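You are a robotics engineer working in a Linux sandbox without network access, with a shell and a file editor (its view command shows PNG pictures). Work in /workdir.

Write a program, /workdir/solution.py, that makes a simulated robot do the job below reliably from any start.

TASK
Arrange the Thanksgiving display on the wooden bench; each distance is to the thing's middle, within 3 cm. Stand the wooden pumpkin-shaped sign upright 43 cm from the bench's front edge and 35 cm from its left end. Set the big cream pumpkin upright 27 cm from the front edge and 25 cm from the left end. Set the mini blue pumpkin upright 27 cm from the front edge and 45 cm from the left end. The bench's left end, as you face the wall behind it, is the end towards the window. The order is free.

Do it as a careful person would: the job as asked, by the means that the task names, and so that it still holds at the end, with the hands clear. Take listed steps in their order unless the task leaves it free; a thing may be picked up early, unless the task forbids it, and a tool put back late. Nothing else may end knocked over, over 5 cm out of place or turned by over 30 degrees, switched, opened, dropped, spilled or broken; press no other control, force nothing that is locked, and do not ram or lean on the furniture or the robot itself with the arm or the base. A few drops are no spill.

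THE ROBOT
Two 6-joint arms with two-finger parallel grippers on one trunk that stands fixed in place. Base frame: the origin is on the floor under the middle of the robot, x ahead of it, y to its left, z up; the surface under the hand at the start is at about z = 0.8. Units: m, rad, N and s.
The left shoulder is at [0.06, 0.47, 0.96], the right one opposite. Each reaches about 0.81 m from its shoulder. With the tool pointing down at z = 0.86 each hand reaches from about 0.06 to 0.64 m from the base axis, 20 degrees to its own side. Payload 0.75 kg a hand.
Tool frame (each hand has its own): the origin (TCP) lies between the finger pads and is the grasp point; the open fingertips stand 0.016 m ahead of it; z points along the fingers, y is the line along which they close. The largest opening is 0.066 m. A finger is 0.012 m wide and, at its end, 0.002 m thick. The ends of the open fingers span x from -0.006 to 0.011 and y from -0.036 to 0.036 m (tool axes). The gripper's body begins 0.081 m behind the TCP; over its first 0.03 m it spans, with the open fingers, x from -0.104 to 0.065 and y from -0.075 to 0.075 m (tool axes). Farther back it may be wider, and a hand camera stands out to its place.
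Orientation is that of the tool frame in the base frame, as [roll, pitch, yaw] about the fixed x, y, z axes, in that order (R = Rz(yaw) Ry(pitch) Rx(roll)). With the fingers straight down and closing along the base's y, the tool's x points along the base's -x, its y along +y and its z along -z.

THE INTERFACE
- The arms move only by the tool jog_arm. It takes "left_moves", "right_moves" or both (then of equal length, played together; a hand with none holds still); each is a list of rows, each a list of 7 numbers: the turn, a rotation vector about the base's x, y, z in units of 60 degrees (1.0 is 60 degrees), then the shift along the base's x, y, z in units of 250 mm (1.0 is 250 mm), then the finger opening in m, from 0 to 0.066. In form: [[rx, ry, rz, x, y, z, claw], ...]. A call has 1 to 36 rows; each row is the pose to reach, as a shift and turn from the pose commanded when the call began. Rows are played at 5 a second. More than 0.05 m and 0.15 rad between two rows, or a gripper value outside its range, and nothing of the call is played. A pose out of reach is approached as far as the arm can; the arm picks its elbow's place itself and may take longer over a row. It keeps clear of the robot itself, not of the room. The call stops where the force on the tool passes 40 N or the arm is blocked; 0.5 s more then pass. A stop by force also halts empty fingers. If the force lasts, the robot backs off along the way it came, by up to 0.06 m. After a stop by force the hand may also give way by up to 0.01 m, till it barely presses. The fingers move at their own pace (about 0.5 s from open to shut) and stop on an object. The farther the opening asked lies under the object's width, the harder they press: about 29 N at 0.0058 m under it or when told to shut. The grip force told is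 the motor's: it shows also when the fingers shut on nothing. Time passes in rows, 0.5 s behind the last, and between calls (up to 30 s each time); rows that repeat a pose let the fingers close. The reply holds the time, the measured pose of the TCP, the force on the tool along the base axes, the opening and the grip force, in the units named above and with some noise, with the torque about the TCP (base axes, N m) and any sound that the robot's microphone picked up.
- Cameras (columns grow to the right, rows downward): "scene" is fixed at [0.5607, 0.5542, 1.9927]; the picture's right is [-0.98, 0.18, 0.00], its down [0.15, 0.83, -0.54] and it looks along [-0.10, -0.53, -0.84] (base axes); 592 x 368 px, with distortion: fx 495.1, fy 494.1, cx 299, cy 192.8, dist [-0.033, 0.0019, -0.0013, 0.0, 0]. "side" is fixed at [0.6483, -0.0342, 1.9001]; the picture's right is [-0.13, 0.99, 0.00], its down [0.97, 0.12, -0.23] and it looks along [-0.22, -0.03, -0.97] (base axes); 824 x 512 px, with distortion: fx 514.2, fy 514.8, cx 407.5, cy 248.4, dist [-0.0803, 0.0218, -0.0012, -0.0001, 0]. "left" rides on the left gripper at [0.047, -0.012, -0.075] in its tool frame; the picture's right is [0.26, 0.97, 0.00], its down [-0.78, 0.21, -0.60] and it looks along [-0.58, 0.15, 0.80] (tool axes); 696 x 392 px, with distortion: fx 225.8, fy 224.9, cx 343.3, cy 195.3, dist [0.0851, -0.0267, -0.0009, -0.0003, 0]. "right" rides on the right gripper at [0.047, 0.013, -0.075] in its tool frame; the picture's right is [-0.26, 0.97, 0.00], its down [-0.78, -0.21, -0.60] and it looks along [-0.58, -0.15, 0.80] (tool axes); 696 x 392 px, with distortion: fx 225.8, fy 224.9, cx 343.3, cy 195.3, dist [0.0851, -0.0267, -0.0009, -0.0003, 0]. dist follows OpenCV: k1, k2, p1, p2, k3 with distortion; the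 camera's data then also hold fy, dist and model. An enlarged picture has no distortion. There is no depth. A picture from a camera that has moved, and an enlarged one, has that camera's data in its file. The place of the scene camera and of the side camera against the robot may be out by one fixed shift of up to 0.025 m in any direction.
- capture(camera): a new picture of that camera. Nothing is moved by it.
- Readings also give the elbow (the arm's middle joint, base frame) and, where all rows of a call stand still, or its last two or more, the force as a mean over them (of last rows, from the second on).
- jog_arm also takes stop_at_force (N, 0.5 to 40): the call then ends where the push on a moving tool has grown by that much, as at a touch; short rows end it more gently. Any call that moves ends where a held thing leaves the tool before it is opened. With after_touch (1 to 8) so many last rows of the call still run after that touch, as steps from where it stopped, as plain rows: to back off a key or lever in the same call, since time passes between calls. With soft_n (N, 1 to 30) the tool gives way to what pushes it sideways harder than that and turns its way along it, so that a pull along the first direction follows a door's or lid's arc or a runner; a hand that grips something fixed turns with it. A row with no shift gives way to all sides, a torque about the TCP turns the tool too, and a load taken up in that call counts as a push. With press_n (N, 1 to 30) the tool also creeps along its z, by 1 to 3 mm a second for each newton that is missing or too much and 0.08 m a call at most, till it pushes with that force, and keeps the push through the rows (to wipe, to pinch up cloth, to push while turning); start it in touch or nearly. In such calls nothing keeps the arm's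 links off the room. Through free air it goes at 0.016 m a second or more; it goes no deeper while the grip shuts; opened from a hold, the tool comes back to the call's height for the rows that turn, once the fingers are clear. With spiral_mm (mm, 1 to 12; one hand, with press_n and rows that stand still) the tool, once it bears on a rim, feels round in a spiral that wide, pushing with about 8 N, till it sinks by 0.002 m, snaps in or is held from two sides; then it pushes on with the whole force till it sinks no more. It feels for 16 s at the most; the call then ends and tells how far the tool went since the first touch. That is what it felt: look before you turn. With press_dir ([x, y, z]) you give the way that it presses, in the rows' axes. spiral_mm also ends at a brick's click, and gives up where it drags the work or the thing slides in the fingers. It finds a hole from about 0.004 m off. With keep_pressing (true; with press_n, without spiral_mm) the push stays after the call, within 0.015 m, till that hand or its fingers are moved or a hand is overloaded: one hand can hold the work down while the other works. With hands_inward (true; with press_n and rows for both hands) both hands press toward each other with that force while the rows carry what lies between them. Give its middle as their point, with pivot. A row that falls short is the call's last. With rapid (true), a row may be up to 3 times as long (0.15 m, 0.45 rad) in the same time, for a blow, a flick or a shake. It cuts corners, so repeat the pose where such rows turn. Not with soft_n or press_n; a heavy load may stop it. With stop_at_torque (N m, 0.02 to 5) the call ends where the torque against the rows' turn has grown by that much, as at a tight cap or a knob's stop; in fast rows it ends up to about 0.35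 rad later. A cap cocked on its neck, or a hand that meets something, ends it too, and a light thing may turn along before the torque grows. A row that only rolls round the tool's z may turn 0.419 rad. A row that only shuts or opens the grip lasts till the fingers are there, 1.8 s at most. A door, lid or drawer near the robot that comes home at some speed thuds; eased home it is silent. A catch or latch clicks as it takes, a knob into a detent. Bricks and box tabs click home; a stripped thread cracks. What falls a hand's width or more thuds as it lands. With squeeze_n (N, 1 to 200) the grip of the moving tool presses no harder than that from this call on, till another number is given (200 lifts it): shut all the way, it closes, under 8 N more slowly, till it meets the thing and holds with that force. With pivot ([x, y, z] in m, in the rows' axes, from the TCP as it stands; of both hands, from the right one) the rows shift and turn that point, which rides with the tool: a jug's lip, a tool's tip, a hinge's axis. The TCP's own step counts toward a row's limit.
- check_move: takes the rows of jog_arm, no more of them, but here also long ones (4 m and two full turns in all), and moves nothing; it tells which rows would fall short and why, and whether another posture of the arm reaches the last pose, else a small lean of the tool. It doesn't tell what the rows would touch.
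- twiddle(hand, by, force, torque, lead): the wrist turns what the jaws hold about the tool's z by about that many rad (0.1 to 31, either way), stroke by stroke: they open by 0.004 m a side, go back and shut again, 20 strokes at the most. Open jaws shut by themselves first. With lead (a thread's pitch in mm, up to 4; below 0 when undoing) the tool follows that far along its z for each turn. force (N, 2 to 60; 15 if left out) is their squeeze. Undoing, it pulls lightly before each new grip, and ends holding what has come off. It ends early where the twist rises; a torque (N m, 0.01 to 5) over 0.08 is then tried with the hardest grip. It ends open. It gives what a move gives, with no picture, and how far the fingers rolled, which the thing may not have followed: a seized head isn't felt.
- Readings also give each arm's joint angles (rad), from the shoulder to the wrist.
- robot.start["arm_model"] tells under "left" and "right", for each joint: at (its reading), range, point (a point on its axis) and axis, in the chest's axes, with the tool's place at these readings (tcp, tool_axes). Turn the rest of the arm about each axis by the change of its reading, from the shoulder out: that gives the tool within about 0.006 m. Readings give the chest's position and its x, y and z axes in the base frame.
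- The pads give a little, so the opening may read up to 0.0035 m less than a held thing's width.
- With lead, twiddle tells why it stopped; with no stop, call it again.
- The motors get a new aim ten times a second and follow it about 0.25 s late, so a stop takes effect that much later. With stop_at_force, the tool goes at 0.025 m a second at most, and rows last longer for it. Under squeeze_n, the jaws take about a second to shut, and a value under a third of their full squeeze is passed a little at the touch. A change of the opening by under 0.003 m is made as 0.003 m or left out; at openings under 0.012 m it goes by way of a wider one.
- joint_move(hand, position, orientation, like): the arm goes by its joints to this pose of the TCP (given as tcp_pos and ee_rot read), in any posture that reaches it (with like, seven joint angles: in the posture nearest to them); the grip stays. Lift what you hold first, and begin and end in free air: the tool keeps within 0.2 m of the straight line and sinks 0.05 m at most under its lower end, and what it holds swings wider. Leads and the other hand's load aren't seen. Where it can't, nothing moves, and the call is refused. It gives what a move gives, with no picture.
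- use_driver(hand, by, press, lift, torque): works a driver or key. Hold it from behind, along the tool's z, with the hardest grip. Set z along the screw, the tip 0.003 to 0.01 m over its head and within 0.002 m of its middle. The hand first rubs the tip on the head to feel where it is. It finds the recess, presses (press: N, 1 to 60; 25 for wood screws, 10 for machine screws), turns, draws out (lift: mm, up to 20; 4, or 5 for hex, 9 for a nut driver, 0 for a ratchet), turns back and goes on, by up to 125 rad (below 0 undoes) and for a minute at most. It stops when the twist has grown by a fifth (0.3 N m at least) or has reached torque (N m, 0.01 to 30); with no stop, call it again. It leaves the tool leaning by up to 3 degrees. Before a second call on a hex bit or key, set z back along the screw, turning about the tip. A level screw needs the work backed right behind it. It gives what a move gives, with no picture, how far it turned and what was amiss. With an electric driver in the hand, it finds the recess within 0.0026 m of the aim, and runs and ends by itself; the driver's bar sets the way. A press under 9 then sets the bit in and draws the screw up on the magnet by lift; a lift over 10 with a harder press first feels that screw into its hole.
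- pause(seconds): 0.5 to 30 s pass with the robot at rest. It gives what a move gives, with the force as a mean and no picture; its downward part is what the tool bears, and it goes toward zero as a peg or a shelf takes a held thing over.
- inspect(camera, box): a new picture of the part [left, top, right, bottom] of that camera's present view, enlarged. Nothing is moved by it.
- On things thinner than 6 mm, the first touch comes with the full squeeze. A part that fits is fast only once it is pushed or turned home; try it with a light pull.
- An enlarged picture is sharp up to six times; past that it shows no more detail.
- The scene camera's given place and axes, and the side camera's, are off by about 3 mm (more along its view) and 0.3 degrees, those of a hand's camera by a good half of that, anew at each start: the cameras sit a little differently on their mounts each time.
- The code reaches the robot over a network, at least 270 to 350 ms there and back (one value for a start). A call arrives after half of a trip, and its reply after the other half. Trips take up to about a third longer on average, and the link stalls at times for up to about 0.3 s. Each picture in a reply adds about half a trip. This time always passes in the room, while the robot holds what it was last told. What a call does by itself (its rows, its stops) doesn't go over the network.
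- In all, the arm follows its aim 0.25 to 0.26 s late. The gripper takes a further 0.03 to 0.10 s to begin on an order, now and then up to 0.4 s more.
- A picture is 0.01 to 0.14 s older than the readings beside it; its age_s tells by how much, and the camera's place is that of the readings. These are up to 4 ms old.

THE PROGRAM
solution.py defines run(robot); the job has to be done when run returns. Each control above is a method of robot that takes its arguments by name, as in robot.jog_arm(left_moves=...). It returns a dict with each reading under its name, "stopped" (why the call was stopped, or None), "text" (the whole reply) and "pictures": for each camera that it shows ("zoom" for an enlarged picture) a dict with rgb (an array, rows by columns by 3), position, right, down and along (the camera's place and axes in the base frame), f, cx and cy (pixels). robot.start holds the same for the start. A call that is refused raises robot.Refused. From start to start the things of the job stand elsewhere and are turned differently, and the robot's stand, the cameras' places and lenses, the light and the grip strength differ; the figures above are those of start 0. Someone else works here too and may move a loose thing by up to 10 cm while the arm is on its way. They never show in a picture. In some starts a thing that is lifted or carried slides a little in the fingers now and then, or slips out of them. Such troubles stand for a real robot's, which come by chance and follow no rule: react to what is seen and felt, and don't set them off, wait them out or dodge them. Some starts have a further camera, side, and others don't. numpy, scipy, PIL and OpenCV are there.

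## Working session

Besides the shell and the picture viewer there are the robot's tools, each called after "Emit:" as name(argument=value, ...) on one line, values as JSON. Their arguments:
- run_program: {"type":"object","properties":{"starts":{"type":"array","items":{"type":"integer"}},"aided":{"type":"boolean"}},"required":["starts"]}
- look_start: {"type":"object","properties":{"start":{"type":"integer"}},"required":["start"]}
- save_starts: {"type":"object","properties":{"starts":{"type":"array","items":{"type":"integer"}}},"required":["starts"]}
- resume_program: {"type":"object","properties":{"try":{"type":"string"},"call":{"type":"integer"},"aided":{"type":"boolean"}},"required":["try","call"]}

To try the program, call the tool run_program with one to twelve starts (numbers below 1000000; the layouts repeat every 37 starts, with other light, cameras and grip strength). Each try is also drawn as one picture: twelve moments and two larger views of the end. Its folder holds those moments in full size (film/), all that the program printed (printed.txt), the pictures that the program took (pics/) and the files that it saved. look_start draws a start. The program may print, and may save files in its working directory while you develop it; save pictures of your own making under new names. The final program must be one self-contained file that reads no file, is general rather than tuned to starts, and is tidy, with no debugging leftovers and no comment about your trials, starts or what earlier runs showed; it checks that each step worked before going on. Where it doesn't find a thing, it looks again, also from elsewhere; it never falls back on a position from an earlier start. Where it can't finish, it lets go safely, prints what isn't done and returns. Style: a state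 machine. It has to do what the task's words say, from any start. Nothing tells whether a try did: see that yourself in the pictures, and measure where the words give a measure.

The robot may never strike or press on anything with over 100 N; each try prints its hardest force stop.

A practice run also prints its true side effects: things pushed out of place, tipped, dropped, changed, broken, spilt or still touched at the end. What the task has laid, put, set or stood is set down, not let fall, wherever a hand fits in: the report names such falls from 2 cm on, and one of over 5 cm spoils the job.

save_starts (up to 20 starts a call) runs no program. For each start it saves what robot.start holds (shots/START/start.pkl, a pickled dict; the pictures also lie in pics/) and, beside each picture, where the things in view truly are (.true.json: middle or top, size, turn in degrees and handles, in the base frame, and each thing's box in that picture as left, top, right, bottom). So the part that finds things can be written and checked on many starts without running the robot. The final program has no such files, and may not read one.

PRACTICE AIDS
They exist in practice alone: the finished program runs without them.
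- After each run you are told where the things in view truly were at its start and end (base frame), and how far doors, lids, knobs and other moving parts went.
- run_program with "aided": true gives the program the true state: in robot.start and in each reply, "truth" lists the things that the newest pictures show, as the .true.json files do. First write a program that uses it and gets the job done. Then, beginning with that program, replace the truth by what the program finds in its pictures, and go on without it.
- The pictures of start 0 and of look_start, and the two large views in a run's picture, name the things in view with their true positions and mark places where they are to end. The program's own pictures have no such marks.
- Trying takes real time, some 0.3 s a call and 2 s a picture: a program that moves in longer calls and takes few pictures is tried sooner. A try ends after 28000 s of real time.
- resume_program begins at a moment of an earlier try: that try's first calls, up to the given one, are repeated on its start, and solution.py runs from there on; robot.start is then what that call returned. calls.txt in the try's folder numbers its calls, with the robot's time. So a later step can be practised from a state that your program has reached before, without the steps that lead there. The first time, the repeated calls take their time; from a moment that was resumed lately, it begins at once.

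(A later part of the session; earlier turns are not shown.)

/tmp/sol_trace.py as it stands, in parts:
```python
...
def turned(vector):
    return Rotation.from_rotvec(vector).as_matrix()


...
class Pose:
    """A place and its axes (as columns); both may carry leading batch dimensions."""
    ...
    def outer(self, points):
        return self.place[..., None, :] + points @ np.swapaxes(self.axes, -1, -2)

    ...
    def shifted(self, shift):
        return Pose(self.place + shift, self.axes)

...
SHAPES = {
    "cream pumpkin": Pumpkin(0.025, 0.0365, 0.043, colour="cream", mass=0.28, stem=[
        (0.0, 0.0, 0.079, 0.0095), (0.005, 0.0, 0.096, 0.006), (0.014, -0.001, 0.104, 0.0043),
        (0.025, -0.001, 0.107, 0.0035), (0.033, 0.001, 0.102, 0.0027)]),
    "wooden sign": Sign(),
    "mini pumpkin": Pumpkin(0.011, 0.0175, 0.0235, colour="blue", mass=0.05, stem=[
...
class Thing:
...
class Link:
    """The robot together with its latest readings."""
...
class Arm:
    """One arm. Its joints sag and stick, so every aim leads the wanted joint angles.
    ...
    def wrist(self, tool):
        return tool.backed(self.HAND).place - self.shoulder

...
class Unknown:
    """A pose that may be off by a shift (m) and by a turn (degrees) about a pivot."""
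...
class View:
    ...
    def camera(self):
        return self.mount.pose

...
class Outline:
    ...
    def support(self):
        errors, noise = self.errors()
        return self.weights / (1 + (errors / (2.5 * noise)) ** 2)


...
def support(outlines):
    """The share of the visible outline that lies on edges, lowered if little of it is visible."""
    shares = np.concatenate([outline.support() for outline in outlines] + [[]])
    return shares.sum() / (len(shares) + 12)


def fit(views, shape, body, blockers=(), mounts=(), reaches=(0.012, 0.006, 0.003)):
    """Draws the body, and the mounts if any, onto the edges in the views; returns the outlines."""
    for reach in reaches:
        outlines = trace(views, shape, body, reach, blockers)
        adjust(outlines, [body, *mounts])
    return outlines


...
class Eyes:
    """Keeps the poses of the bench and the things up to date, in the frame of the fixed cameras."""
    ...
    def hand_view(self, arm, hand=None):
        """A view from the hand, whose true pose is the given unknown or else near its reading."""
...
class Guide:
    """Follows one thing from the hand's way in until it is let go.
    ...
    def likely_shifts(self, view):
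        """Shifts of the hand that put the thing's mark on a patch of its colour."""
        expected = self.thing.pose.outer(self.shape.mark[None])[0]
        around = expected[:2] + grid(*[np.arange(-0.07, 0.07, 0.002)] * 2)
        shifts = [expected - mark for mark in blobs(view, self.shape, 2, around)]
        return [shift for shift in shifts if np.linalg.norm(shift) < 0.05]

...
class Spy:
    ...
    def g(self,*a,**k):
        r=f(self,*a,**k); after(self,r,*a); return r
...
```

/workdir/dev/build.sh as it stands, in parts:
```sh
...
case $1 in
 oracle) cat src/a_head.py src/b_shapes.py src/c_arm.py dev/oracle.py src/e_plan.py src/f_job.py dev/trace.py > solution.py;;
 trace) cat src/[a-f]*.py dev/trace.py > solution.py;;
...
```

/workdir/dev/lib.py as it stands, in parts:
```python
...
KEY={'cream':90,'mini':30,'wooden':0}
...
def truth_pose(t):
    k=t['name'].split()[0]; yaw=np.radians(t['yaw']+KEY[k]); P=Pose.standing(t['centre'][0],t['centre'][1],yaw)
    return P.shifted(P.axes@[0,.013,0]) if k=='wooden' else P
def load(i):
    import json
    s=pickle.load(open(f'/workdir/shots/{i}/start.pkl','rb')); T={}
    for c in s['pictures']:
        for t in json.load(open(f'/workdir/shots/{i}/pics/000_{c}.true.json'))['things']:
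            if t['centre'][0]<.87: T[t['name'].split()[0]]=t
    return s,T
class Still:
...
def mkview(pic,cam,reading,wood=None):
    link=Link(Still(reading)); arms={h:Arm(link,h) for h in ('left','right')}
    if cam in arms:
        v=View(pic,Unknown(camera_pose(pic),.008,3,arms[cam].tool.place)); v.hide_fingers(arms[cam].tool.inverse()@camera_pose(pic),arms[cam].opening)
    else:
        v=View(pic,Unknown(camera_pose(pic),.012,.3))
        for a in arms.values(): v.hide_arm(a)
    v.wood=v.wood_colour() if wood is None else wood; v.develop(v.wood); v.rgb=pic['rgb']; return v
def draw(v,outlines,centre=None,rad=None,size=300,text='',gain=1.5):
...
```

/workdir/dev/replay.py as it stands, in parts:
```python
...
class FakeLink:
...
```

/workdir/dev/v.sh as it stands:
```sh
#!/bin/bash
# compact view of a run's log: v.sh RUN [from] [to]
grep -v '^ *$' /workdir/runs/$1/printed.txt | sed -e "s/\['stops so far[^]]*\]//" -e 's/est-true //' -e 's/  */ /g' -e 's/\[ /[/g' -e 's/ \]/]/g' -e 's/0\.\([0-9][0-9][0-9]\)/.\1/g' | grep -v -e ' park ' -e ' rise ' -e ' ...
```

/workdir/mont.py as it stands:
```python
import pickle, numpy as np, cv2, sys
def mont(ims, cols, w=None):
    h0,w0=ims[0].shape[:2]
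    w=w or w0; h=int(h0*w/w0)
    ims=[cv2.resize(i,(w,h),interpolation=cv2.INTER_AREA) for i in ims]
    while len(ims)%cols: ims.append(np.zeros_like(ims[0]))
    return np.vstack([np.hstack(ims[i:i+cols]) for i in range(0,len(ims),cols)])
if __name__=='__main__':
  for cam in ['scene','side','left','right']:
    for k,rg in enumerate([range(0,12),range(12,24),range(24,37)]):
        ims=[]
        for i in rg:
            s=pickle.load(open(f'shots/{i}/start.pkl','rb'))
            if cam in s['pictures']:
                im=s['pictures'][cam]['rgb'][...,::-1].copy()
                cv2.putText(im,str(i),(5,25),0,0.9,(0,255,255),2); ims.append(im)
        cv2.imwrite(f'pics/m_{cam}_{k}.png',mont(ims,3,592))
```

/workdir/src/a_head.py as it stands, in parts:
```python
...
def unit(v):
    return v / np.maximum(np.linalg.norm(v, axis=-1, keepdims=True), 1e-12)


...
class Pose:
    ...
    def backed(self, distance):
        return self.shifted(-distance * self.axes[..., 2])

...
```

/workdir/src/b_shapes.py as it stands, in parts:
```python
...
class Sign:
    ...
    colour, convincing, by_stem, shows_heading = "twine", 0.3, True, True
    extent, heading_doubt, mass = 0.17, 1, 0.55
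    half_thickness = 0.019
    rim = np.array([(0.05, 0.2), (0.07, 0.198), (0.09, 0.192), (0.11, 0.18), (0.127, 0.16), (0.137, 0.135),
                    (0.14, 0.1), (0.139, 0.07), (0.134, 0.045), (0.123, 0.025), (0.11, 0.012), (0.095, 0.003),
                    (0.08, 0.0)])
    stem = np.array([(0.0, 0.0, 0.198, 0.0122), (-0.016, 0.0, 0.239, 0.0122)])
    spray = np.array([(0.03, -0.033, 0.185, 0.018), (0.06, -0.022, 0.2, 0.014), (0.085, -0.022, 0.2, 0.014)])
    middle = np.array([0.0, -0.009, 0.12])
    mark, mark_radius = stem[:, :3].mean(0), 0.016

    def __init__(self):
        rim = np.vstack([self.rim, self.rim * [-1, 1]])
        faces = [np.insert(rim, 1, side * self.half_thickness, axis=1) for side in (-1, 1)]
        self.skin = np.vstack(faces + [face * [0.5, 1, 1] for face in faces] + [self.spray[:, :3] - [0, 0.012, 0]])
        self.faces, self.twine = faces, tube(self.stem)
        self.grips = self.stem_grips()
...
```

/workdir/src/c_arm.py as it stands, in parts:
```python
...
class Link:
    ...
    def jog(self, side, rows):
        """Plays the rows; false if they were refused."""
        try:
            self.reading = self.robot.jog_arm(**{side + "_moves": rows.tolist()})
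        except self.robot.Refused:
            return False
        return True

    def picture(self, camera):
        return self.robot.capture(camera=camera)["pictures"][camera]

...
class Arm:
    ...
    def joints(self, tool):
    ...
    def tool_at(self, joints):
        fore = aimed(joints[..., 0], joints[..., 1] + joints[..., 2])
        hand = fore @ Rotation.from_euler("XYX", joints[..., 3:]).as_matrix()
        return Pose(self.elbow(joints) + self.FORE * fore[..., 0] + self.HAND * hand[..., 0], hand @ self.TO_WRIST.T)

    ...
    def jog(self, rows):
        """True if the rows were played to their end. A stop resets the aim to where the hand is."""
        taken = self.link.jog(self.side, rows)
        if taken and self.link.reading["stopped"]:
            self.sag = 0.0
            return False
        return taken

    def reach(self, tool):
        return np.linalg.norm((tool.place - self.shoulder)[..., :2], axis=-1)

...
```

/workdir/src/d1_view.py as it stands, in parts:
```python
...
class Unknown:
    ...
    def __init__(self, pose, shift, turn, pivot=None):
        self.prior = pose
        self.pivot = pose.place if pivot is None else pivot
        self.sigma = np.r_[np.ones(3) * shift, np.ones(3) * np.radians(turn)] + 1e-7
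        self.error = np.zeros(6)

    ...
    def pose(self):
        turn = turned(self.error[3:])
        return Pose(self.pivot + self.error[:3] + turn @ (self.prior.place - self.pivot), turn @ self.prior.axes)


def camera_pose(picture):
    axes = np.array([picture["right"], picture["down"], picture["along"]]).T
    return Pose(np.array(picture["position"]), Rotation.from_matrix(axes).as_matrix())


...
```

```bash
cd /workdir && cat dev/t5.py dev/lib.py dev/replay.py; python3 - <<'E'
import pickle
L=pickle.load(open('runs/017_start35/log.pkl','rb'))
print([(e['n'],e['tag'],e['cam']) for e in L if 218<e['n']<230])
E
```

```text
from lib import *
# draws logged pictures with the true outline:  t5.py RUN n n n ...
L=pickle.load(open(f'/workdir/runs/{sys.argv[1]}/log.pkl','rb'))
ns=[int(a) for a in sys.argv[2:]]
ims=[]; W={}
for e in L:
    if e['cam'] not in W: W[e['cam']]=mkview(e['pic'],e['cam'],e['last']).wood
    if e['n'] in ns:
        v=mkview(e['pic'],e['cam'],e['last'],W[e['cam']])
        k=e['thing'].split()[0]; sh=SHAPES[e['thing']]; t=e['truth'][k]; P=truth_pose(t).shifted((t['centre'][2]-{'cream':.856,'mini':.830,'wooden':.922}[k])*UP)
        b=Unknown(P,0.012,2); ol=fit([v],sh,b,reaches=(.02,.012,.006,.003,.002))
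        hand=e['cam'] in('left','right')
        ims.append(draw(v,ol,*((None,None) if hand else (P.outer(sh.middle[None])[0],sh.extent*1.3)),size=696 if hand else 392,text=f"{e['n']} {e['tag']} {e['cam']} {support(ol):.2f}"))
        print(e['n'],np.round(b.error[:3]*1e3),np.degrees(b.error[3:]))
rows=[[]]
for im in ims:
    if sum(i.shape[1] for i in rows[-1])+im.shape[1]>1600: rows.append([])
    rows[-1].append(im[:391])
rows=[np.hstack(r) for r in rows]; w=max(r.shape[1] for r in rows)
cv2.imwrite('/workdir/pics/z.png',np.vstack([np.pad(r,((0,0),(0,w-r.shape[1]),(0,0))) for r in rows]))
import sys,time,pickle,glob,numpy as np,cv2
sys.path.insert(0,'/workdir'); sys.path.insert(0,'/workdir/dev')
import geo
from mont import mont
for f in sorted(glob.glob('/workdir/src/[a-f]*.py')): exec(compile(open(f).read(),f,'exec'))
np.set_printoptions(precision=1,suppress=True,linewidth=220)
KEY={'cream':90,'mini':30,'wooden':0}
NAME={n.split()[0]:n for n in PLACES}
def truth_pose(t):
    k=t['name'].split()[0]; yaw=np.radians(t['yaw']+KEY[k]); P=Pose.standing(t['centre'][0],t['centre'][1],yaw)
    return P.shifted(P.axes@[0,.013,0]) if k=='wooden' else P
def load(i):
    import json
    s=pickle.load(open(f'/workdir/shots/{i}/start.pkl','rb')); T={}
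    for c in s['pictures']:
        for t in json.load(open(f'/workdir/shots/{i}/pics/000_{c}.true.json'))['things']:
            if t['centre'][0]<.87: T[t['name'].split()[0]]=t
    return s,T
class Still:
    def __init__(s,r): s.start=r
def mkview(pic,cam,reading,wood=None):
    link=Link(Still(reading)); arms={h:Arm(link,h) for h in ('left','right')}
    if cam in arms:
        v=View(pic,Unknown(camera_pose(pic),.008,3,arms[cam].tool.place)); v.hide_fingers(arms[cam].tool.inverse()@camera_pose(pic),arms[cam].opening)
    else:
        v=View(pic,Unknown(camera_pose(pic),.012,.3))
        for a in arms.values(): v.hide_arm(a)
    v.wood=v.wood_colour() if wood is None else wood; v.develop(v.wood); v.rgb=pic['rgb']; return v
def draw(v,outlines,centre=None,rad=None,size=300,text='',gain=1.5):
    im=np.clip(v.rgb[...,::-1]*float(gain),0,255).astype(np.uint8); im[v.free==0]=im[v.free==0]//2+np.uint8([40,0,40])
    if centre is None: k=size/im.shape[1]; o=np.zeros(2); sz=(size,int(im.shape[0]*k))
    else:
        c=v.project(centre[None])[0]; r=rad*v.scale(centre[None])[0]; k=size/(2*r); o=c-r; sz=(size,size)
    im=cv2.warpAffine(im,np.array([[k,0,-k*o[0]],[0,k,-k*o[1]]]),sz,flags=cv2.INTER_CUBIC)
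    for ol in outlines:
        if ol.view is not v: continue
        for p,s in zip((v.project(ol.body.pose.outer(ol.points))-o)*k,ol.support()):
            cv2.circle(im,(int(p[0]*4),int(p[1]*4)),5,(0,int(255*s),int(255*(1-s))),-1,cv2.LINE_AA,2)
    cv2.putText(im,text,(3,14),0,.45,(0,255,255),1,cv2.LINE_AA); return im
STARTS=list(range(40))+list(range(1000,1010))+list(range(501010,501015))+list(range(901015,901020))
from lib import *
# replays the logged hand views through Guide.look_ahead
class FakeLink:
    def picture(s,cam): return s.pic
def replay(run,only=None,verbose=True):
    L=pickle.load(open(f'/workdir/runs/{run}/log.pkl','rb'))
    link=FakeLink(); link.reading=L[0]['last']; arms={h:Arm(link,h) for h in ('left','right')}
    eyes=Eyes.__new__(Eyes); eyes.link=link; eyes.arms=list(arms.values()); eyes.wood={}
    prev=-9; out=[]
    for e in L:
        if e['cam'] not in eyes.wood: eyes.wood[e['cam']]=mkview(e['pic'],e['cam'],e['last']).wood
        if e['cam'] in arms and e['tag'] in('align','take'):
            k=e['thing'].split()[0]
            if only and k not in only: continue
            link.reading=e['last']; link.pic=e['pic']; arm=arms[e['cam']]
            if e['n']-prev>4:
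                th=Thing(e['thing'],SHAPES[e['thing']],truth_pose(e['truth'][k])); y0=th.pose.yaw; g=Guide(eyes,arm,th,None); line=f"\n{run[4:]} {e['n']} {k[0]}{e['cam'][0]}"
                print(line,end='')
            prev=e['n']; ok=g.look_ahead()
            rv=np.degrees(Rotation.from_matrix(g.tool.axes@arm.tool.axes.T).as_rotvec())
            print(f" | {'' if ok else 'FAIL'}{max(SUP):.2f} {np.round(g.shift*1e3).astype(int)}{np.round(rv).astype(int)} {np.degrees(wrap(th.pose.yaw-y0)):.0f}".replace('[ ','[').replace('  ',' ').replace('  ',' '),end=''); SUP.clear()
import lib
_s=support; SUP=[]
def sup(o): SUP.append(_s(o)); return SUP[-1]
lib.support=sup
if __name__=='__main__':
    for r in sys.argv[2:]: replay(r,sys.argv[1].split(','))
    print()
[(219, 'approach', 'side'), (221, 'approach', 'scene'), (222, 'approach', 'side'), (223, 'align', 'left'), (227, 'inspect', 'scene'), (228, 'inspect', 'side'), (229, 'choose', 'scene')]
```

```bash
cd /workdir/dev && python3 t5.py 017_start35 223 99 239 && cd ..
```

```text
99 [ 1.  1. -0.] [-1.3 -1.5 -0.1]
223 [-10.  -2.  -0.] [ 0.4 -1.8  0.3]
239 [-12.   5.   4.] [-0.2 -2.9  0.4]
```

View /workdir/pics/z.png

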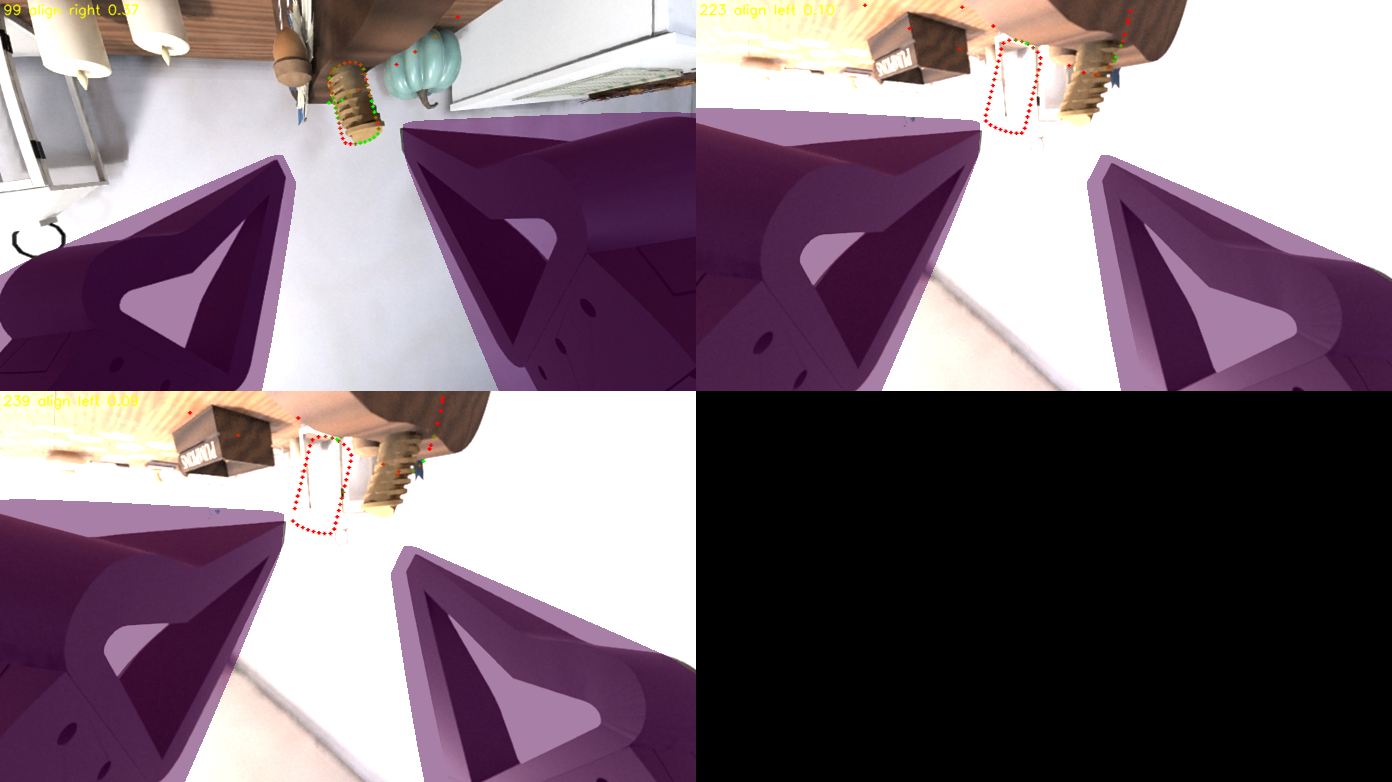

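```bash
cd /workdir/dev && cat > t11.py <<'E'
from lib import *
from replay import FakeLink
import lib
# t11.py RUN n n ...: look_ahead's candidate fits on logged first looks
L=pickle.load(open(f'/workdir/runs/{sys.argv[1]}/log.pkl','rb'))
link=FakeLink(); link.reading=L[0]['last']; arms={h:Arm(link,h) for h in ('left','right')}
eyes=Eyes.__new__(Eyes); eyes.link=link; eyes.arms=list(arms.values()); eyes.wood={}
ims=[]
for e in L:
    if e['cam'] not in eyes.wood: eyes.wood[e['cam']]=mkview(e['pic'],e['cam'],e['last']).wood
    if e['n'] in map(int,sys.argv[2:]):
        k=e['thing'].split()[0]; link.reading=e['last']; link.pic=e['pic']; arm=arms[e['cam']]
        th=Thing(e['thing'],SHAPES[e['thing']],truth_pose(e['truth'][k]).shifted(np.array([.007,0,0]))); g=Guide(eyes,arm,th,None)
        hand=Unknown(g.tool,.012,3); view=eyes.hand_view(arm,hand); view.rgb=e['pic']['rgb']
        shifts=[np.zeros(3)]+g.likely_shifts(view); best=-9
        for s in shifts:
            for d in np.outer([0,-.01,.01],view.camera.axes[:,2]):
                hand.error[:]=np.r_[s+d,0,0,0]; body=Unknown(th.pose,0,[0,0,1])
                ol=fit([view],th.shape,body,mounts=[hand],reaches=(0.012, 0.007, 0.004, 0.003, 0.002))
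                print(e['n'],np.round((s+d)*1e3),f'{support(ol):.2f} {hand.surprise:.1f}',np.round(hand.error[:3]*1e3),np.degrees(hand.error[3:]),[len(o.points) for o in ol])
                if support(ol)>best: best=support(ol); im=draw(view,ol,size=1000,gain=1)
        ims.append(im[:260])
cv2.imwrite('/workdir/pics/z.png',np.vstack(ims))
E
python3 t11.py 017_start35 223 239
```

```text
223 [0. 0. 0.] 0.10 0.2 [-1. -2.  2.] [-0.5 -0.8 -0.8] [40, 5, 4]
223 [-8.  6. -3.] 0.09 0.4 [-1. -3.  4.] [-1.1  0.5 -0.6] [40, 5, 5]
223 [ 8. -6.  3.] 0.10 0.6 [-2. -2.  5.] [-1.1  1.2  0.5] [40, 6, 4]
223 [-42. -10.   0.] 0.25 5.9 [-12. -21.   4.] [-2.6 -0.2 -2.7] [40, 3]
223 [-50.  -5.  -3.] 0.26 6.0 [-12. -21.   3.] [-2.5 -0.7 -3. ] [40, 3]
223 [-34. -15.   3.] 0.28 6.0 [-12. -22.   3.] [-2.3 -0.7 -3.1] [40, 3]
223 [-12. -26.   0.] 0.28 6.0 [-12. -21.   3.] [-2.4 -0.6 -3.2] [40, 3]
223 [-19. -20.  -3.] 0.29 6.0 [-11. -22.   4.] [-2.6 -0.3 -2.9] [40, 3]
223 [ -5. -32.   3.] 0.28 6.1 [-12. -22.   2.] [-1.9 -1.2 -3.3] [40, 4]
239 [0. 0. 0.] 0.08 0.4 [-0. -4.  4.] [-0.8 -0.  -1.1] [40, 6, 5]
239 [-8.  6. -3.] 0.09 0.2 [-3. -1.  4.] [-0.8 -0.3 -0.1] [40, 6, 6]
239 [ 8. -6.  3.] 0.11 0.2 [-0. -3.  3.] [-0.1 -0.4 -0.2] [40, 6, 4]
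239 [-28. -18.   0.] 0.29 5.8 [-14. -20.   4.] [-2.3 -0.4 -3. ] [40, 3]
239 [-36. -12.  -3.] 0.29 5.7 [-14. -19.   5.] [-1.9  0.2 -3. ] [40, 2]
239 [-20. -24.   3.] 0.28 5.9 [-14. -20.   3.] [-2.2 -1.  -3.2] [40, 3]
```

View /workdir/pics/z.png

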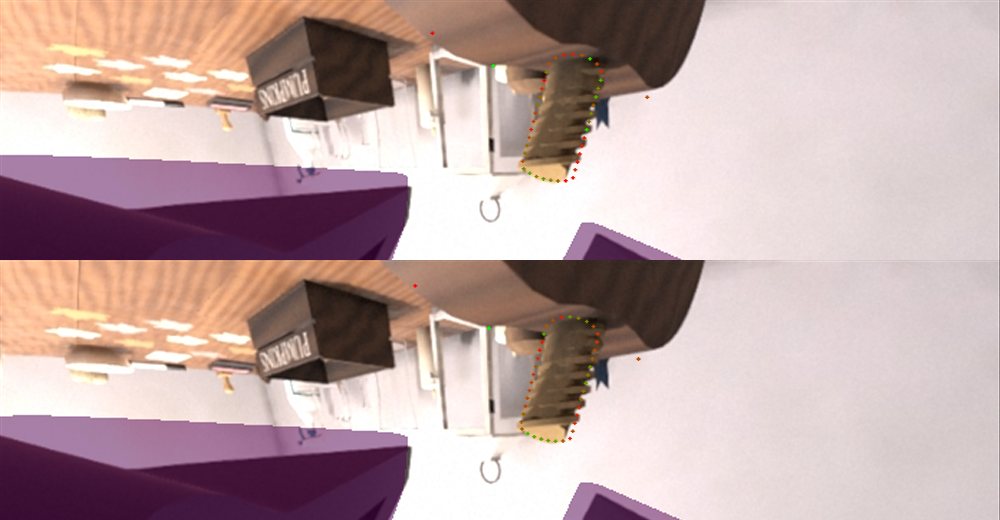

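```bash
cd /workdir/dev && cat > stops.py <<'E'
from lib import *
from collections import Counter
# force stops by state, span and direction:  stops.py PREFIX...
rows=[]
for pre in sys.argv[1:]:
  for d in sorted(glob.glob(f'/workdir/runs/{pre}*')):
    try: start,J=pickle.load(open(d+'/jogs.pkl','rb'))
    except Exception as e: continue
    prev=start
    for j in J:
        link=Link(Still(prev)); a=Arm(link,j['side']); R=np.array(j['rows']); t=a.tool
        end=Pose(t.place+R[-1,3:6]*.25,turned(R[-1,:3]*np.radians(60))@t.axes)
        s0=np.linalg.norm(a.wrist(t)); s1=np.linalg.norm(a.wrist(end))
        st=j['r']['stopped'] or ''
        loaded=j['tag'] in('lift','carry','level','set_down') and j['thing'] and j['thing'].split()[0]
        rows.append((d.split('/')[-1],j['n'],j['tag'],j['side'],loaded or '-',s0,s1,'passed' in st,st))
        prev=j['r']
print(len(rows),Counter((r[2],r[4]) for r in rows if r[7]))
print(Counter(r[8][:80].split('):')[-1] for r in rows if r[8] and not r[7]))
for load in('wooden','cream','-'):
  for name,test in(('in',lambda r:r[6]<r[5]-.002),('out',lambda r:r[6]>r[5]+.002),('flat',lambda r:abs(r[6]-r[5])<=.002)):
    o=''
    for lo,hi in zip([.4,.48,.5,.52,.535,.55,.565],[.48,.5,.52,.535,.55,.565,.61]):
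        s=[r for r in rows if r[4]==load and test(r) and lo<=max(r[5],r[6])<hi]
        o+=f' {lo}:{sum(r[7] for r in s)}/{len(s)}'
    print(load,name,o)
print(Counter((r[0],r[3]) for r in rows if r[7]))
E
python3 stops.py 011 012 013 014 016 017
```

```text
1720 Counter({('carry', 'wooden'): 47})
Counter({' the held thing left the tool; the commanded pose i': 3, ' the held thing left the tool; the commanded pose ': 2})
wooden in  0.4:0/15 0.48:0/3 0.5:3/12 0.52:8/14 0.535:10/15 0.55:6/10 0.565:0/1
wooden out  0.4:0/21 0.48:0/4 0.5:0/19 0.52:4/24 0.535:1/11 0.55:0/13 0.565:1/4
wooden flat  0.4:0/17 0.48:0/0 0.5:3/26 0.52:2/20 0.535:5/38 0.55:4/33 0.565:0/16
cream in  0.4:0/11 0.48:0/8 0.5:0/7 0.52:0/4 0.535:0/3 0.55:0/0 0.565:0/0
cream out  0.4:0/21 0.48:0/10 0.5:0/11 0.52:0/4 0.535:0/1 0.55:0/0 0.565:0/0
cream flat  0.4:0/29 0.48:0/15 0.5:0/7 0.52:0/13 0.535:0/6 0.55:0/0 0.565:0/0
- in  0.4:0/119 0.48:0/38 0.5:0/96 0.52:0/57 0.535:0/8 0.55:0/9 0.565:0/7
- out  0.4:0/89 0.48:0/50 0.5:0/107 0.52:0/61 0.535:0/11 0.55:0/5 0.565:0/0
- flat  0.4:0/161 0.48:0/16 0.5:0/29 0.52:0/18 0.535:0/10 0.55:0/13 0.565:0/7
Counter({('017_start2', 'right'): 12, ('017_start2', 'left'): 12, ('017_start35', 'right'): 12, ('017_start0', 'left'): 7, ('016_start0', 'left'): 1, ('016_start2', 'right'): 1, ('016_start2', 'left'): 1, ('016_start35', 'left'): 1})
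```

```bash
cd /workdir && grep -h -m2 'passed its limit' runs/017_start35/calls.txt | cut -c1-600; python3 - <<'E'
import pickle
s,J=pickle.load(open('runs/017_start35/jogs.pkl','rb'))
for j in J:
    if j['r']['stopped'] and 'passed' in j['r']['stopped']: print(j['r']['text']); break
import json; print(json.dumps(s['arm_model']['right'])[:1500])
E
sed -n 115,122p runs/017_start35/calls.txt | cut -c1-200
```

```text
time_s: 214.0
left_tcp_pos: [0.2994, 0.5584, 1.1029]
left_ee_rot: [-3.14, 0.009, 3.14]
left_wrist_force: [0.1, -0.5, 0.0]
left_ft_torque: [0.0, -0.03, -0.04]
left_grip_width: 0.0442
left_finger_force: 0.0
left_joint angles: [-0.356, -0.339, 0.0, 1.775, 0.003, 1.698, -0.36]
left_elbow: [0.0191, 0.455, 1.2631]
right_tcp_pos: [0.6309, -0.0453, 1.0247]
right_ee_rot: [-2.482, 1.039, -2.0]
right_wrist_force: [-17.2, -16.9, -3.6]
right_ft_torque: [0.2, -0.22, 0.29]
right_grip_width: 0.021
right_finger_force: 20.6
right_joint angles: [0.717, 0.7, 0.0, 1.026, -0.815, 0.393, 0.557]
right_elbow: [0.24, -0.313, 1.151]
right joints allow a turn about the tool's z of: [2.443, -3.665]
chest position: [0.0, -0.0, 0.96]
chest axes: [[1.0, 0.0, 0.0], [0.0, 1.0, 0.0], [0.0, 0.0, 1.0]]
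stops so far: 1, the hardest at 40 N
stopped in row 6 (right hand): the force on the tool passed its limit at 40 N (the readings are from after the stop); the commanded pose is now the measured one
{"at": [0.88383, 0.17471, 0.0, 1.45386, -0.00017, 1.52646, 0.88244], "range": [[-3.05433, 3.05433], [-1.81514, 1.22173], [0.0, 0.0], [0.03491, 3.10669], [-3.05433, 3.05433], [-1.8326, 2.19911], [-3.05433, 3.05433]], "point": [[0.06, -0.47, -0.048], [0.06, -0.47, 0.0], [0.06, -0.47, 0.0], [0.1303, -0.3843, 0.2851], [0.2569, -0.23, 0.2735], [0.3202, -0.1528, 0.2677], [0.3193, -0.1539, 0.163]], "axis": [[0.0, 0.0, 1.0], [-0.7732, 0.6342, 0.0], [0.0, 0.0, 0.0], [-0.7732, 0.6342, 0.0], [0.6332, 0.7719, -0.0578], [-0.7732, 0.6342, -0.0002], [-0.0083, -0.0106, -0.9999]], "slides": [false, false, false, false, false, false, false], "tcp": [0.3186, -0.1549, 0.068], "tool_axes": [[-1.0, -0.0006, 0.0076], [-0.0007, 0.9999, -0.0106], [-0.0075, -0.0106, -0.9999]]}
115 208.1 s capture
116 210.5 s jog_arm
117 210.8 s capture
118 211.3 s capture
119 211.9 s capture
120 214.0 s jog_arm
121 214.4 s capture
122 214.9 s capture
```

```bash
cd /workdir && grep -v '^ *$' runs/018_start2/printed.txt | cut -c1-170; dev/v.sh 017_start0 150 260 | grep -v load | cut -c1-120 | head -70
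```

```text
up dq [ -1.  -2. -97.  96.] z 1065 Fr,Ft,Fz [-16.1  -1.8 -15.7] |F| 23  
sh-1 dq [ -1.  -1. -14.  49.] z 1064 Fr,Ft,Fz [28.   1.8 -9.3] |F| 30  
sh1 dq [  1.  -1.  10. -43.] z 1067 Fr,Ft,Fz [22.2  1.3  2.1] |F| 22  
sh1 dq [  0.  22.   1. -46.] z 1059 Fr,Ft,Fz [-4.7 -1.  -2.4] |F| 5  
sh-1 dq [-1. -1.  6. 28.] z 1052 Fr,Ft,Fz [32.4  2.5 -3.6] |F| 33  
el-1 dq [ -0.  -1. -38.  56.] z 1061 Fr,Ft,Fz [ -0.1  -1.2 -17.4] |F| 17  
el1 dq [  1.  -1.  29. -39.] z 1055 Fr,Ft,Fz [30.7  2.3  1. ] |F| 31  
el1 dq [ -1.  -1.  45. -43.] z 1042 Fr,Ft,Fz [30.3  2.  -0.8] |F| 30  
el-1 dq [ -0.  -2. -29.  34.] z 1051 Fr,Ft,Fz [ -4.4  -0.4 -16.7] |F| 17  
az-1 dq [-49.  -0.  -2. -12.] z 1052 Fr,Ft,Fz [18.   2.5 -4.6] |F| 19  
az1 dq [49. -2.  1.  9.] z 1054 Fr,Ft,Fz [11.7 -0.4 -8.5] |F| 14  
rad-1 n24 dq [ 0. -1. 24. -2.] z 1044 Fr,Ft,Fz [-1.4 -0.1 -2.3] |F| 3 stopped in row 8 (ri adings are from af
rad1 n24 dq [ -0.  51. -73.  36.] z 1082 Fr,Ft,Fz [12.   0.6  3.7] |F| 13 stopped in row 12 (r adings are from af
rad1 n24 dq [ -1.   3. -17.   4.] z 1132 Fr,Ft,Fz [-11.1  -0.9  -7.9] |F| 14  
rad-1 n24 dq [  0.  24. 105. -43.] z 1079 Fr,Ft,Fz [-29.2  -2.2 -16. ] |F| 33 stopped in row 6 (ri adings are from af
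rad-1 n8 dq [  2.  18. 118. -47.] z 1037 Fr,Ft,Fz [-34.8  -1.5 -16.2] |F| 38 stopped in row 4 (ri adings are from af
rad1 n8 dq [ -1.  15. -32.  13.] z 1047 Fr,Ft,Fz [-8.  -0.5 -5.1] |F| 9  
rad1 n8 dq [ 0.  2. -4.  2.] z 1047 Fr,Ft,Fz [-1.8  0.2 -1.6] |F| 2  
rad-1 n8 dq [   3. -188.  406. -187.] z 1030 Fr,Ft,Fz [9.2 2.  5.2] |F| 11 stopped in row 8 (ri adings are from af
rad-1 n3 dq [  3.   4.  91. -33.] z 1028 Fr,Ft,Fz [-32.5  -1.5 -11.5] |F| 35 stopped in row 3 (ri adings are from af
rad1 n3 dq [  0. -11.  28. -15.] z 1032 Fr,Ft,Fz [ 1.9  0.3 -2.9] |F| 3  
rad1 n3 dq [  0.  11. -21.  11.] z 1032 Fr,Ft,Fz [ 1.7 -0.8 -3.1] |F| 4  
rad-1 n3 dq [   5. -196.  398. -189.] z 1024 Fr,Ft,Fz [37.3  2.6  9.5] |F| 39  
 ahead True 0.49 E [7 2 -1] [-2.1 -1.3 1.4] [2 5 0] yaw 0 z -0/0 tilt 0/1 off [0.5 -0.8 50.2]
259 418s align L [.543 .021 1.035] w55.5 F8 Fz-4 
 ahead True 0.37 E [6 3 -1] [-2.3 -1.1 1.4] [2 5 0] yaw 0 z -0/0 tilt 0/1 off [-0.9 -1. 24.8]
261 422s align L [.562 .009 1.024] w55.5 F6 Fz3 
 ahead True 0.42 E [8 2 0] [-3.1 -0.9 1.3] [2 5 0] yaw 0 z -0/0 tilt 0/1 off [2.5 -1.5 -1.2]
263 424s take L [.559 .009 1.021] w55.5 F7 Fz-0 
264 428s take L [.561 0.01 1.023] w22.7 F1 Fz0 
265 431s lift L [.559 0.01 1.027] w22.5 F10 Fz-10 [wooden [.573 -.009 .926] y7 t2]
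269 435s carry L [.559 .011 1.029] w22.5 F13 Fz-12 [wooden [.576 -.005 .928] y8 t1]
273 438s carry L [.562 .012 1.037] w22.5 F27 Fz-6 [wooden [.579 -.004 .936] y8 t0]
277 443s carry L [.581 .024 1.052] w22.5 F12 Fz-9 [wooden [0.6 .008 .951] y10 t1]
281 447s carry L [0.58 0.02 1.04] w22.5 F12 Fz-9 [wooden [.598 .004 .939] y10 t1]
285 451s carry L [0.61 .035 1.039] w22.5 F6 Fz-5 [wooden [.629 0.02 .938] y12 t1]
289 455s set_down L [.609 .034 1.033] w22.5 F21 Fz-11 [wooden [.627 0.02 .932] y12 t1]
290 458s set_down L [.611 .035 1.028] w22.5 F14 Fz-10 [wooden [0.63 .021 .927] y13 t1]
291 460s set_down L [.611 .034 1.023] w22.5 F9 Fz-8 [wooden [0.63 0.02 .922] y12 t1]
292 462s set_down L [.611 .035 1.023] w22.2 F6 Fz-6 
296 466s set_down L [.611 .036 1.023] w22.2 F22 Fz1 
297 470s release L [.611 .035 1.023] w56.5 F9 Fz-2 
298 474s withdraw L [.534 .063 1.075] w56.5 F4 Fz-3 
 study mini pumpkin 0.86 [1 3 0] yaw -99 z 0/0 tilt 0/0
PLAN mini pumpkin right final=True pitch 63 az -10>0 rel -10 D .511 to [.469 -.072] yaw 10
304 495s approach R [0.3 -.558 1.102] w66.0 F3 Fz2 
305 500s approach R [.309 -.257 1.098] w66.0 F6 Fz-6 
308 506s approach R [.307 -.256 .908] w66.0 F4 Fz-3 
 ahead True 0.72 E [-2 1 -6] [0.1 0.3 -0.1] [1 4 0] yaw -99 z 0/0 tilt 0/0 off [-4.8 -0.2 85.8]
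312 511s align R [.328 -0.26 .878] w66.0 F6 Fz-1 
 ahead True 0.71 E [-1 0 -5] [0. 0.1 -0.2] [1 4 0] yaw -99 z 0/0 tilt 0/0 off [1.9 1.2 50.7]
314 514s align R [.337 -.261 .855] w66.0 F4 Fz-4 
 ahead True 0.72 E [0 0 -4] [-0. 0. -0.2] [1 4 0] yaw -99 z 0/0 tilt 0/0 off [0.5 0.3 25.9]
316 517s align R [.348 -.262 .832] w66.0 F5 Fz-3 
 ahead True 0.71 E [1 -1 -2] [0. 0. -0.2] [1 4 0] yaw -99 z 0/0 tilt 0/0 off [1.2 0.8 1.5]
318 521s take R [.349 -.262 .832] w56.5 F2 Fz1 
319 524s lift R [.348 -.262 .847] w56.5 F5 Fz-2 [mini [.346 -.266 .844] y70 t1]
323 529s carry R [.371 -.227 .845] w56.5 F2 Fz-2 [mini [.369 -.231 .843] y74 t1]
327 534s carry R [.397 -0.19 .846] w56.5 F4 Fz-1 [mini [.395 -.195 .844] y76 t1]
331 539s carry R [0.42 -0.15 .846] w56.5 F1 Fz-0 [mini [.419 -.155 .844] y78 t1]
335 544s carry R [.446 -.111 .846] w56.5 F3 Fz-0 [mini [.445 -.115 .844] y79 t0]
339 549s carry R [.471 -.072 .847] w56.5 F7 Fz-1 [mini [0.47 -.076 .845] y81 t0]
343 553s set_down R [.471 -.072 .841] w56.5 F3 Fz-1 [mini [0.47 -.076 .839] y81 t0]
344 556s set_down R [0.47 -.072 .835] w56.5 F3 Fz-1 [mini [.469 -.076 .833] y81 t0]
345 558s set_down R [.472 -.072 .832] w56.5 F6 Fz1 [mini [.471 -.076 0.83] y81 t0]
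346 560s set_down R [.473 -0.07 .831] w56.5 F9 Fz4 [mini [.472 -.074 0.83] y81 t0]
350 564s set_down R [.472 -.071 .831] w56.5 F3 Fz-1 
351 567s release R [0.47 -.071 .831] w65.0 F5 Fz-1 [mini [.471 -.076 0.83] y81 t0]
352 572s withdraw R [0.43 -.071 .917] w65.0 F19 Fz2 
END cream [-4 1] t0 wooden [0 -1] t1 mini [1 4] t0 tries [2, 3, 1]
```

```bash
cd /workdir && python3 - <<'E'
import re
p='src/d1_view.py'; s=open(p).read()
s=s.replace("""        self.prior = pose
        self.pivot""","""        self.prior = Pose(pose.place, Rotation.from_matrix(pose.axes).as_matrix())  # without rounding errors
        self.pivot""")
s=s.replace("""    axes = np.array([picture["right"], picture["down"], picture["along"]]).T
    return Pose(np.array(picture["position"]), Rotation.from_matrix(axes).as_matrix())
""","""    axes = np.array([picture["right"], picture["down"], picture["along"]]).T
    return Pose(np.array(picture["position"]), axes)
""")
open(p,'w').write(s)
p='src/b_shapes.py'; s=open(p).read()
s=s.replace("middle = np.array([0.0, -0.009, 0.12])","middle = np.array([0.0, -0.012, 0.12])")
open(p,'w').write(s)
E
cat > dev/probe.py <<'E'

np.set_printoptions(precision=1,suppress=True,linewidth=200)
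def run(robot):
    link=Link(robot); arm=Arm(link,'right'); S={'cmd':arm.tool}
    def report(name):
        r=link.reading; t=arm.tool; q=arm.joints(t); F=np.array(r['right_wrist_force']); T=np.array(r['right_ft_torque']); u=unit((t.place-arm.shoulder)*[1,1,0])
        P=arm.tool_at(q+1e-4*np.eye(6)); tau=((P.place-t.place)@F+Rotation.from_matrix(P.axes@t.axes.T).as_rotvec()@T)/1e-4
        print(name,'q',np.round(q[[1,2,4]]*1e3).astype(int),'e',np.round((arm.joints(S['cmd'])-q)[[1,2,4]]*1e3).astype(int),'z',round(t.place[2]*1e3),'r',round(arm.reach(t)*1e3),'Fr,Fz',np.round([F@u,F[2]]).astype(int),'tau',tau[[1,2,4]],(r['stopped'] or '')[:17])
        if r['stopped']: S['cmd']=t
    def play(name,dqs):
        c=S['cmd']; q=arm.joints(c); P=arm.tool_at(q+np.c_[np.zeros(len(dqs)),dqs,np.zeros((len(dqs),3))]); sh=P.backed(.2).place-c.backed(.2).place
        link.jog('right',np.c_[np.zeros((len(sh),3)),sh/.25,np.zeros(len(sh))]); S['cmd']=c.shifted(sh[-1]); report(name)
    def step(a,b): play(f'{a*1e3:4.0f},{b*1e3:4.0f}',np.outer([.33,.67,1,1,1],[a,b]))
    report('start')
    for _ in range(6): step(-.02,0)
    for _ in range(4): step(.02,0)
    for _ in range(3): step(0,.012)
    for _ in range(4): step(0,-.012)
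    for _ in range(3): step(-.02,0)
    for _ in range(3): step(0,.012)
E
cat src/a_head.py src/b_shapes.py src/c_arm.py dev/probe.py > solution.py
```

```text
(no output)
```

Emit:
resume_program(try="017_start35", call=120, aided=true)

```text
start 35: the program ran to its end; ended at 256 s after 23 calls; force stops 2, the hardest at 40 N; side effects: thankful sign is still touched; picture: runs/019_start35/film.png
truly, at the start (base frame, m): wooden pumpkin sign middle [0.66, -0.085, 0.922], turned 0.0 degrees; decorating bench middle [0.666, -0.64, 0.4], turned 0.0 degrees; cream pumpkin middle [0.346, 0.117, 0.856], turned -68.0 degrees; mini pumpkin middle [0.367, -0.076, 0.83], turned -23.0 degrees
truly, at the end (base frame, m): wooden pumpkin sign middle [0.63, -0.087, 0.926], turned 0.0 degrees; decorating bench middle [0.666, -0.64, 0.4], turned 0.0 degrees; cream pumpkin middle [0.468, 0.122, 0.856], turned -90.0 degrees; mini pumpkin middle [0.367, -0.076, 0.83], turned -23.0 degrees; short battery candle middle [0.91, -0.22, 0.849], turned 0.0 degrees; mini pumpkin middle [0.93, 0.14, 0.83], turned 158.0 degrees; middle-sized battery candle middle [0.93, -0.32, 0.862], turned 0.0 degrees
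start q [-677  834  391] e [0 0 0] z 1025 r 712 Fr,Fz [-24  -3] tau [0.6 4.4 2.4] stopped in row 6 
 -20,   0 q [-677  826  403] e [-20   9   1] z 1024 r 711 Fr,Fz [-8 -6] tau [3.2 3.3 0.8] 
 -20,   0 q [-680  824  419] e [-37  10   0] z 1024 r 709 Fr,Fz [ 4 -8] tau [5.3 2.8 0. ] 
 -20,   0 q [-685  821  440] e [-52  13  -7] z 1024 r 707 Fr,Fz [  4 -12] tau [8.  4.5 0.6] 
 -20,   0 q [-689  820  457] e [-68  15  -8] z 1024 r 705 Fr,Fz [ 11 -14] tau [10.3  4.8  0.2] 
 -20,   0 q [-696  819  473] e [-81  15  -8] z 1026 r 703 Fr,Fz [ 17 -16] tau [11.8  4.8 -0.2] 
 -20,   0 q [-698  817  485] e [-99  17  -5] z 1026 r 701 Fr,Fz [ 26 -17] tau [13.   4.  -1.1] 
  20,   0 q [-701  818  480] e [-77  16 -15] z 1028 r 702 Fr,Fz [ 25 -10] tau [ 9.1  1.7 -1.1] 
  20,   0 q [-701  815  468] e [-56  19 -19] z 1033 r 703 Fr,Fz [12 -8] tau [6.5 2.3 0.1] 
  20,   0 q [-703  819  447] e [-34  15 -13] z 1037 r 705 Fr,Fz [ 6 -4] tau [3.5 1.4 0.3] 
  20,   0 q [-701  817  435] e [-16  17 -16] z 1040 r 707 Fr,Fz [8 0] tau [ 0.8 -0.8 -0.4] 
   0,  12 q [-701  826  426] e [-16  21 -16] z 1038 r 707 Fr,Fz [8 0] tau [ 0.6 -0.8 -0.3] 
   0,  12 q [-701  839  414] e [-17  19 -13] z 1034 r 707 Fr,Fz [7 0] tau [ 1.1 -0.4 -0.3] 
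   0,  12 q [-700  853  408] e [-17  17 -14] z 1028 r 706 Fr,Fz [ 8 -1] tau [ 1.8 -0.1 -0.2] 
   0, -12 q [-701  855  405] e [-16   3  -3] z 1028 r 706 Fr,Fz [-5 -4] tau [2.6 2.6 1. ] 
   0, -12 q [-699  843  415] e [-18   3  -5] z 1030 r 706 Fr,Fz [-23  -8] tau [3.8 6.5 3.1] 
   0, -12 q [-699  831  425] e [-18   4  -6] z 1034 r 707 Fr,Fz [-23 -10] tau [4.8 7.2 3.2] 
   0, -12 q [-699  822  435] e [-18   0  -7] z 1036 r 707 Fr,Fz [-21 -10] tau [4.7 6.8 3.2] 
 -20,   0 q [-698  818  448] e [-39   4  -5] z 1034 r 705 Fr,Fz [-13 -12] tau [7.3 7.1 2.7] 
 -20,   0 q [-699  816  467] e [-58   6  -9] z 1031 r 704 Fr,Fz [ -2 -15] tau [10.1  6.9  1.8] 
 -20,   0 q [-700  810  482] e [-77  12  -8] z 1031 r 702 Fr,Fz [  8 -16] tau [11.3  6.   0.7] 
   0,  12 q [-701  809  481] e [-77  25 -16] z 1033 r 703 Fr,Fz [38 -6] tau [ 7.6 -1.5 -3. ] 
   0,  12 q [-704  822  473] e [-73  24 -18] z 1031 r 702 Fr,Fz [-5 -1] tau [-0.1  0.7  0.3] stopped in row 5 
   0,  12 q [-704  822  474] e [  0  12 -10] z 1031 r 702 Fr,Fz [12  5] tau [-1.9 -3.2 -1.5]
```

```bash
cd /workdir/dev && cat > dist2.py <<'E'
from lib import *
for d in sorted(glob.glob('/workdir/runs/01[1-7]*')):
    try: start,J=pickle.load(open(d+'/jogs.pkl','rb'))
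    except Exception as e: continue
    for a,b in zip(J,J[1:]):
        for k in KEY:
            if k in a['truth'] and k in b['truth']:
                p,q=np.array(a['truth'][k]['centre']),np.array(b['truth'][k]['centre'])
                if np.linalg.norm(p-q)>.015 and not(b['thing'] and b['thing'].startswith(k) and b['tag'] in('carry','lift','level','set_down')):
                    print(d[14:],b['n'],b['tag'],b['thing'],'|',k,np.round(p[:2]*1e3),'>',np.round(q[:2]*1e3),a['truth'][k]['yaw'],b['truth'][k]['yaw'])
E
python3 dist2.py; cat plantest.py; time python3 plantest.py 35 36
```

```text
016_start0 49 align cream pumpkin | cream [ 339. -128.] > [ 417. -104.] -142.0 -142.0
016_start15 81 withdraw cream pumpkin | cream [429.  24.] > [379. -32.] 132.0 132.0
016_start2 20 approach cream pumpkin | cream [392.  14.] > [455. -46.] -117.0 -114.0
016_start28 132 approach mini pumpkin | mini [284. -94.] > [ 301. -182.] -12.0 -5.0
016_start35 24 align cream pumpkin | cream [346. 117.] > [320.  33.] -68.0 -69.0
017_start0 25 align cream pumpkin | cream [ 335. -121.] > [306. -68.] -134.0 -135.0
017_start5 203 approach mini pumpkin | mini [ 392. -440.] > [ 345. -398.] -110.0 -108.0
017_start7 85 approach cream pumpkin | cream [375. -51.] > [448. -22.] 40.0 40.0
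import sys,time,pickle,numpy as np
sys.path.insert(0,'/workdir'); sys.path.insert(0,'/workdir/dev')
import geo
src=''.join(open(f'/workdir/src/{n}.py').read() for n in ('a_head','b_shapes','c_arm','e_plan')); exec(src)
def truth_pose(t):
    k=t['name'].split()[0]; yaw=np.radians(t['yaw']+{'cream':90,'mini':30,'wooden':0}[k]); P=Pose.standing(t['centre'][0],t['centre'][1],yaw)
    return P.shifted(P.axes@[0,.013,0]) if k=='wooden' else P
rng=np.random.default_rng(0); shake=float(sys.argv[3]) if len(sys.argv)>3 else 0
for i in range(int(sys.argv[1]),int(sys.argv[2])):
    st,T,B=geo.load(i)
    class R: start=st
    link=Link(R); arms=[Arm(link,'left'),Arm(link,'right')]
    bench=Pose.standing(.2,T['decorating']['centre'][1]+1.01,0.)
    things=[Thing(n,SHAPES[n],truth_pose(T[n.split()[0]]),True,bench.outer(np.array([[a,-b,0]]))[0]) for n,(a,b) in PLACES.items()]
    out=f'{i} L{bench.place[1]:.2f}'; t0=time.time()
    for step in range(8):
        todo=[t for t in things if t.miss>.01]
        if not todo: break
        for t in todo:
            P=Planner(arms,bench,t,things); p=P.plan(False)
            if p: break
        if not p: out+=' NOPLAN '+str([(t.name,t.pose.place.round(2)) for t in todo]); break
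        tools=p.route@p.grip; z=tools.axes[:,:,2]; az=np.degrees(np.arctan2(tools.axes[:,1,1],tools.axes[:,0,1]))-90
        D=np.linalg.norm(p.arm.wrist(tools),axis=1); q=p.arm.joints(tools)
        out+=f' |{t.name[0]}{p.arm.side[0].upper()}{"" if np.linalg.norm(p.route[-1].place-t.goal)<.02 else "*"} p{np.degrees(np.arcsin(-z[0,2])):.0f} a{az[0]:.0f}>{az[-1]:.0f} D{D.max()*100:.0f} w{q[:,4].min():.1f} c{P.thing_clearance(p.route,P.others).min()*1e3:.0f}/{P.hand_clearance(p.arm,tools).min()*1e3:.0f}'+(f' y{np.degrees(p.route[-1].yaw):.0f}' if t.name[0]=='w' else '')
        t.pose=p.route[-1]
    print(out,f'{time.time()-t0:.0f}s',flush=True)
35 L0.37 |cL p63 a22>7 D50 w1.0 c105/124 |wR p20 a51>61 D58 w0.3 c34/145 y10 |mR p63 a17>7 D50 w0.6 c49/31 7s
real	0m7.240s
user	0m6.856s
sys	0m0.584s
```

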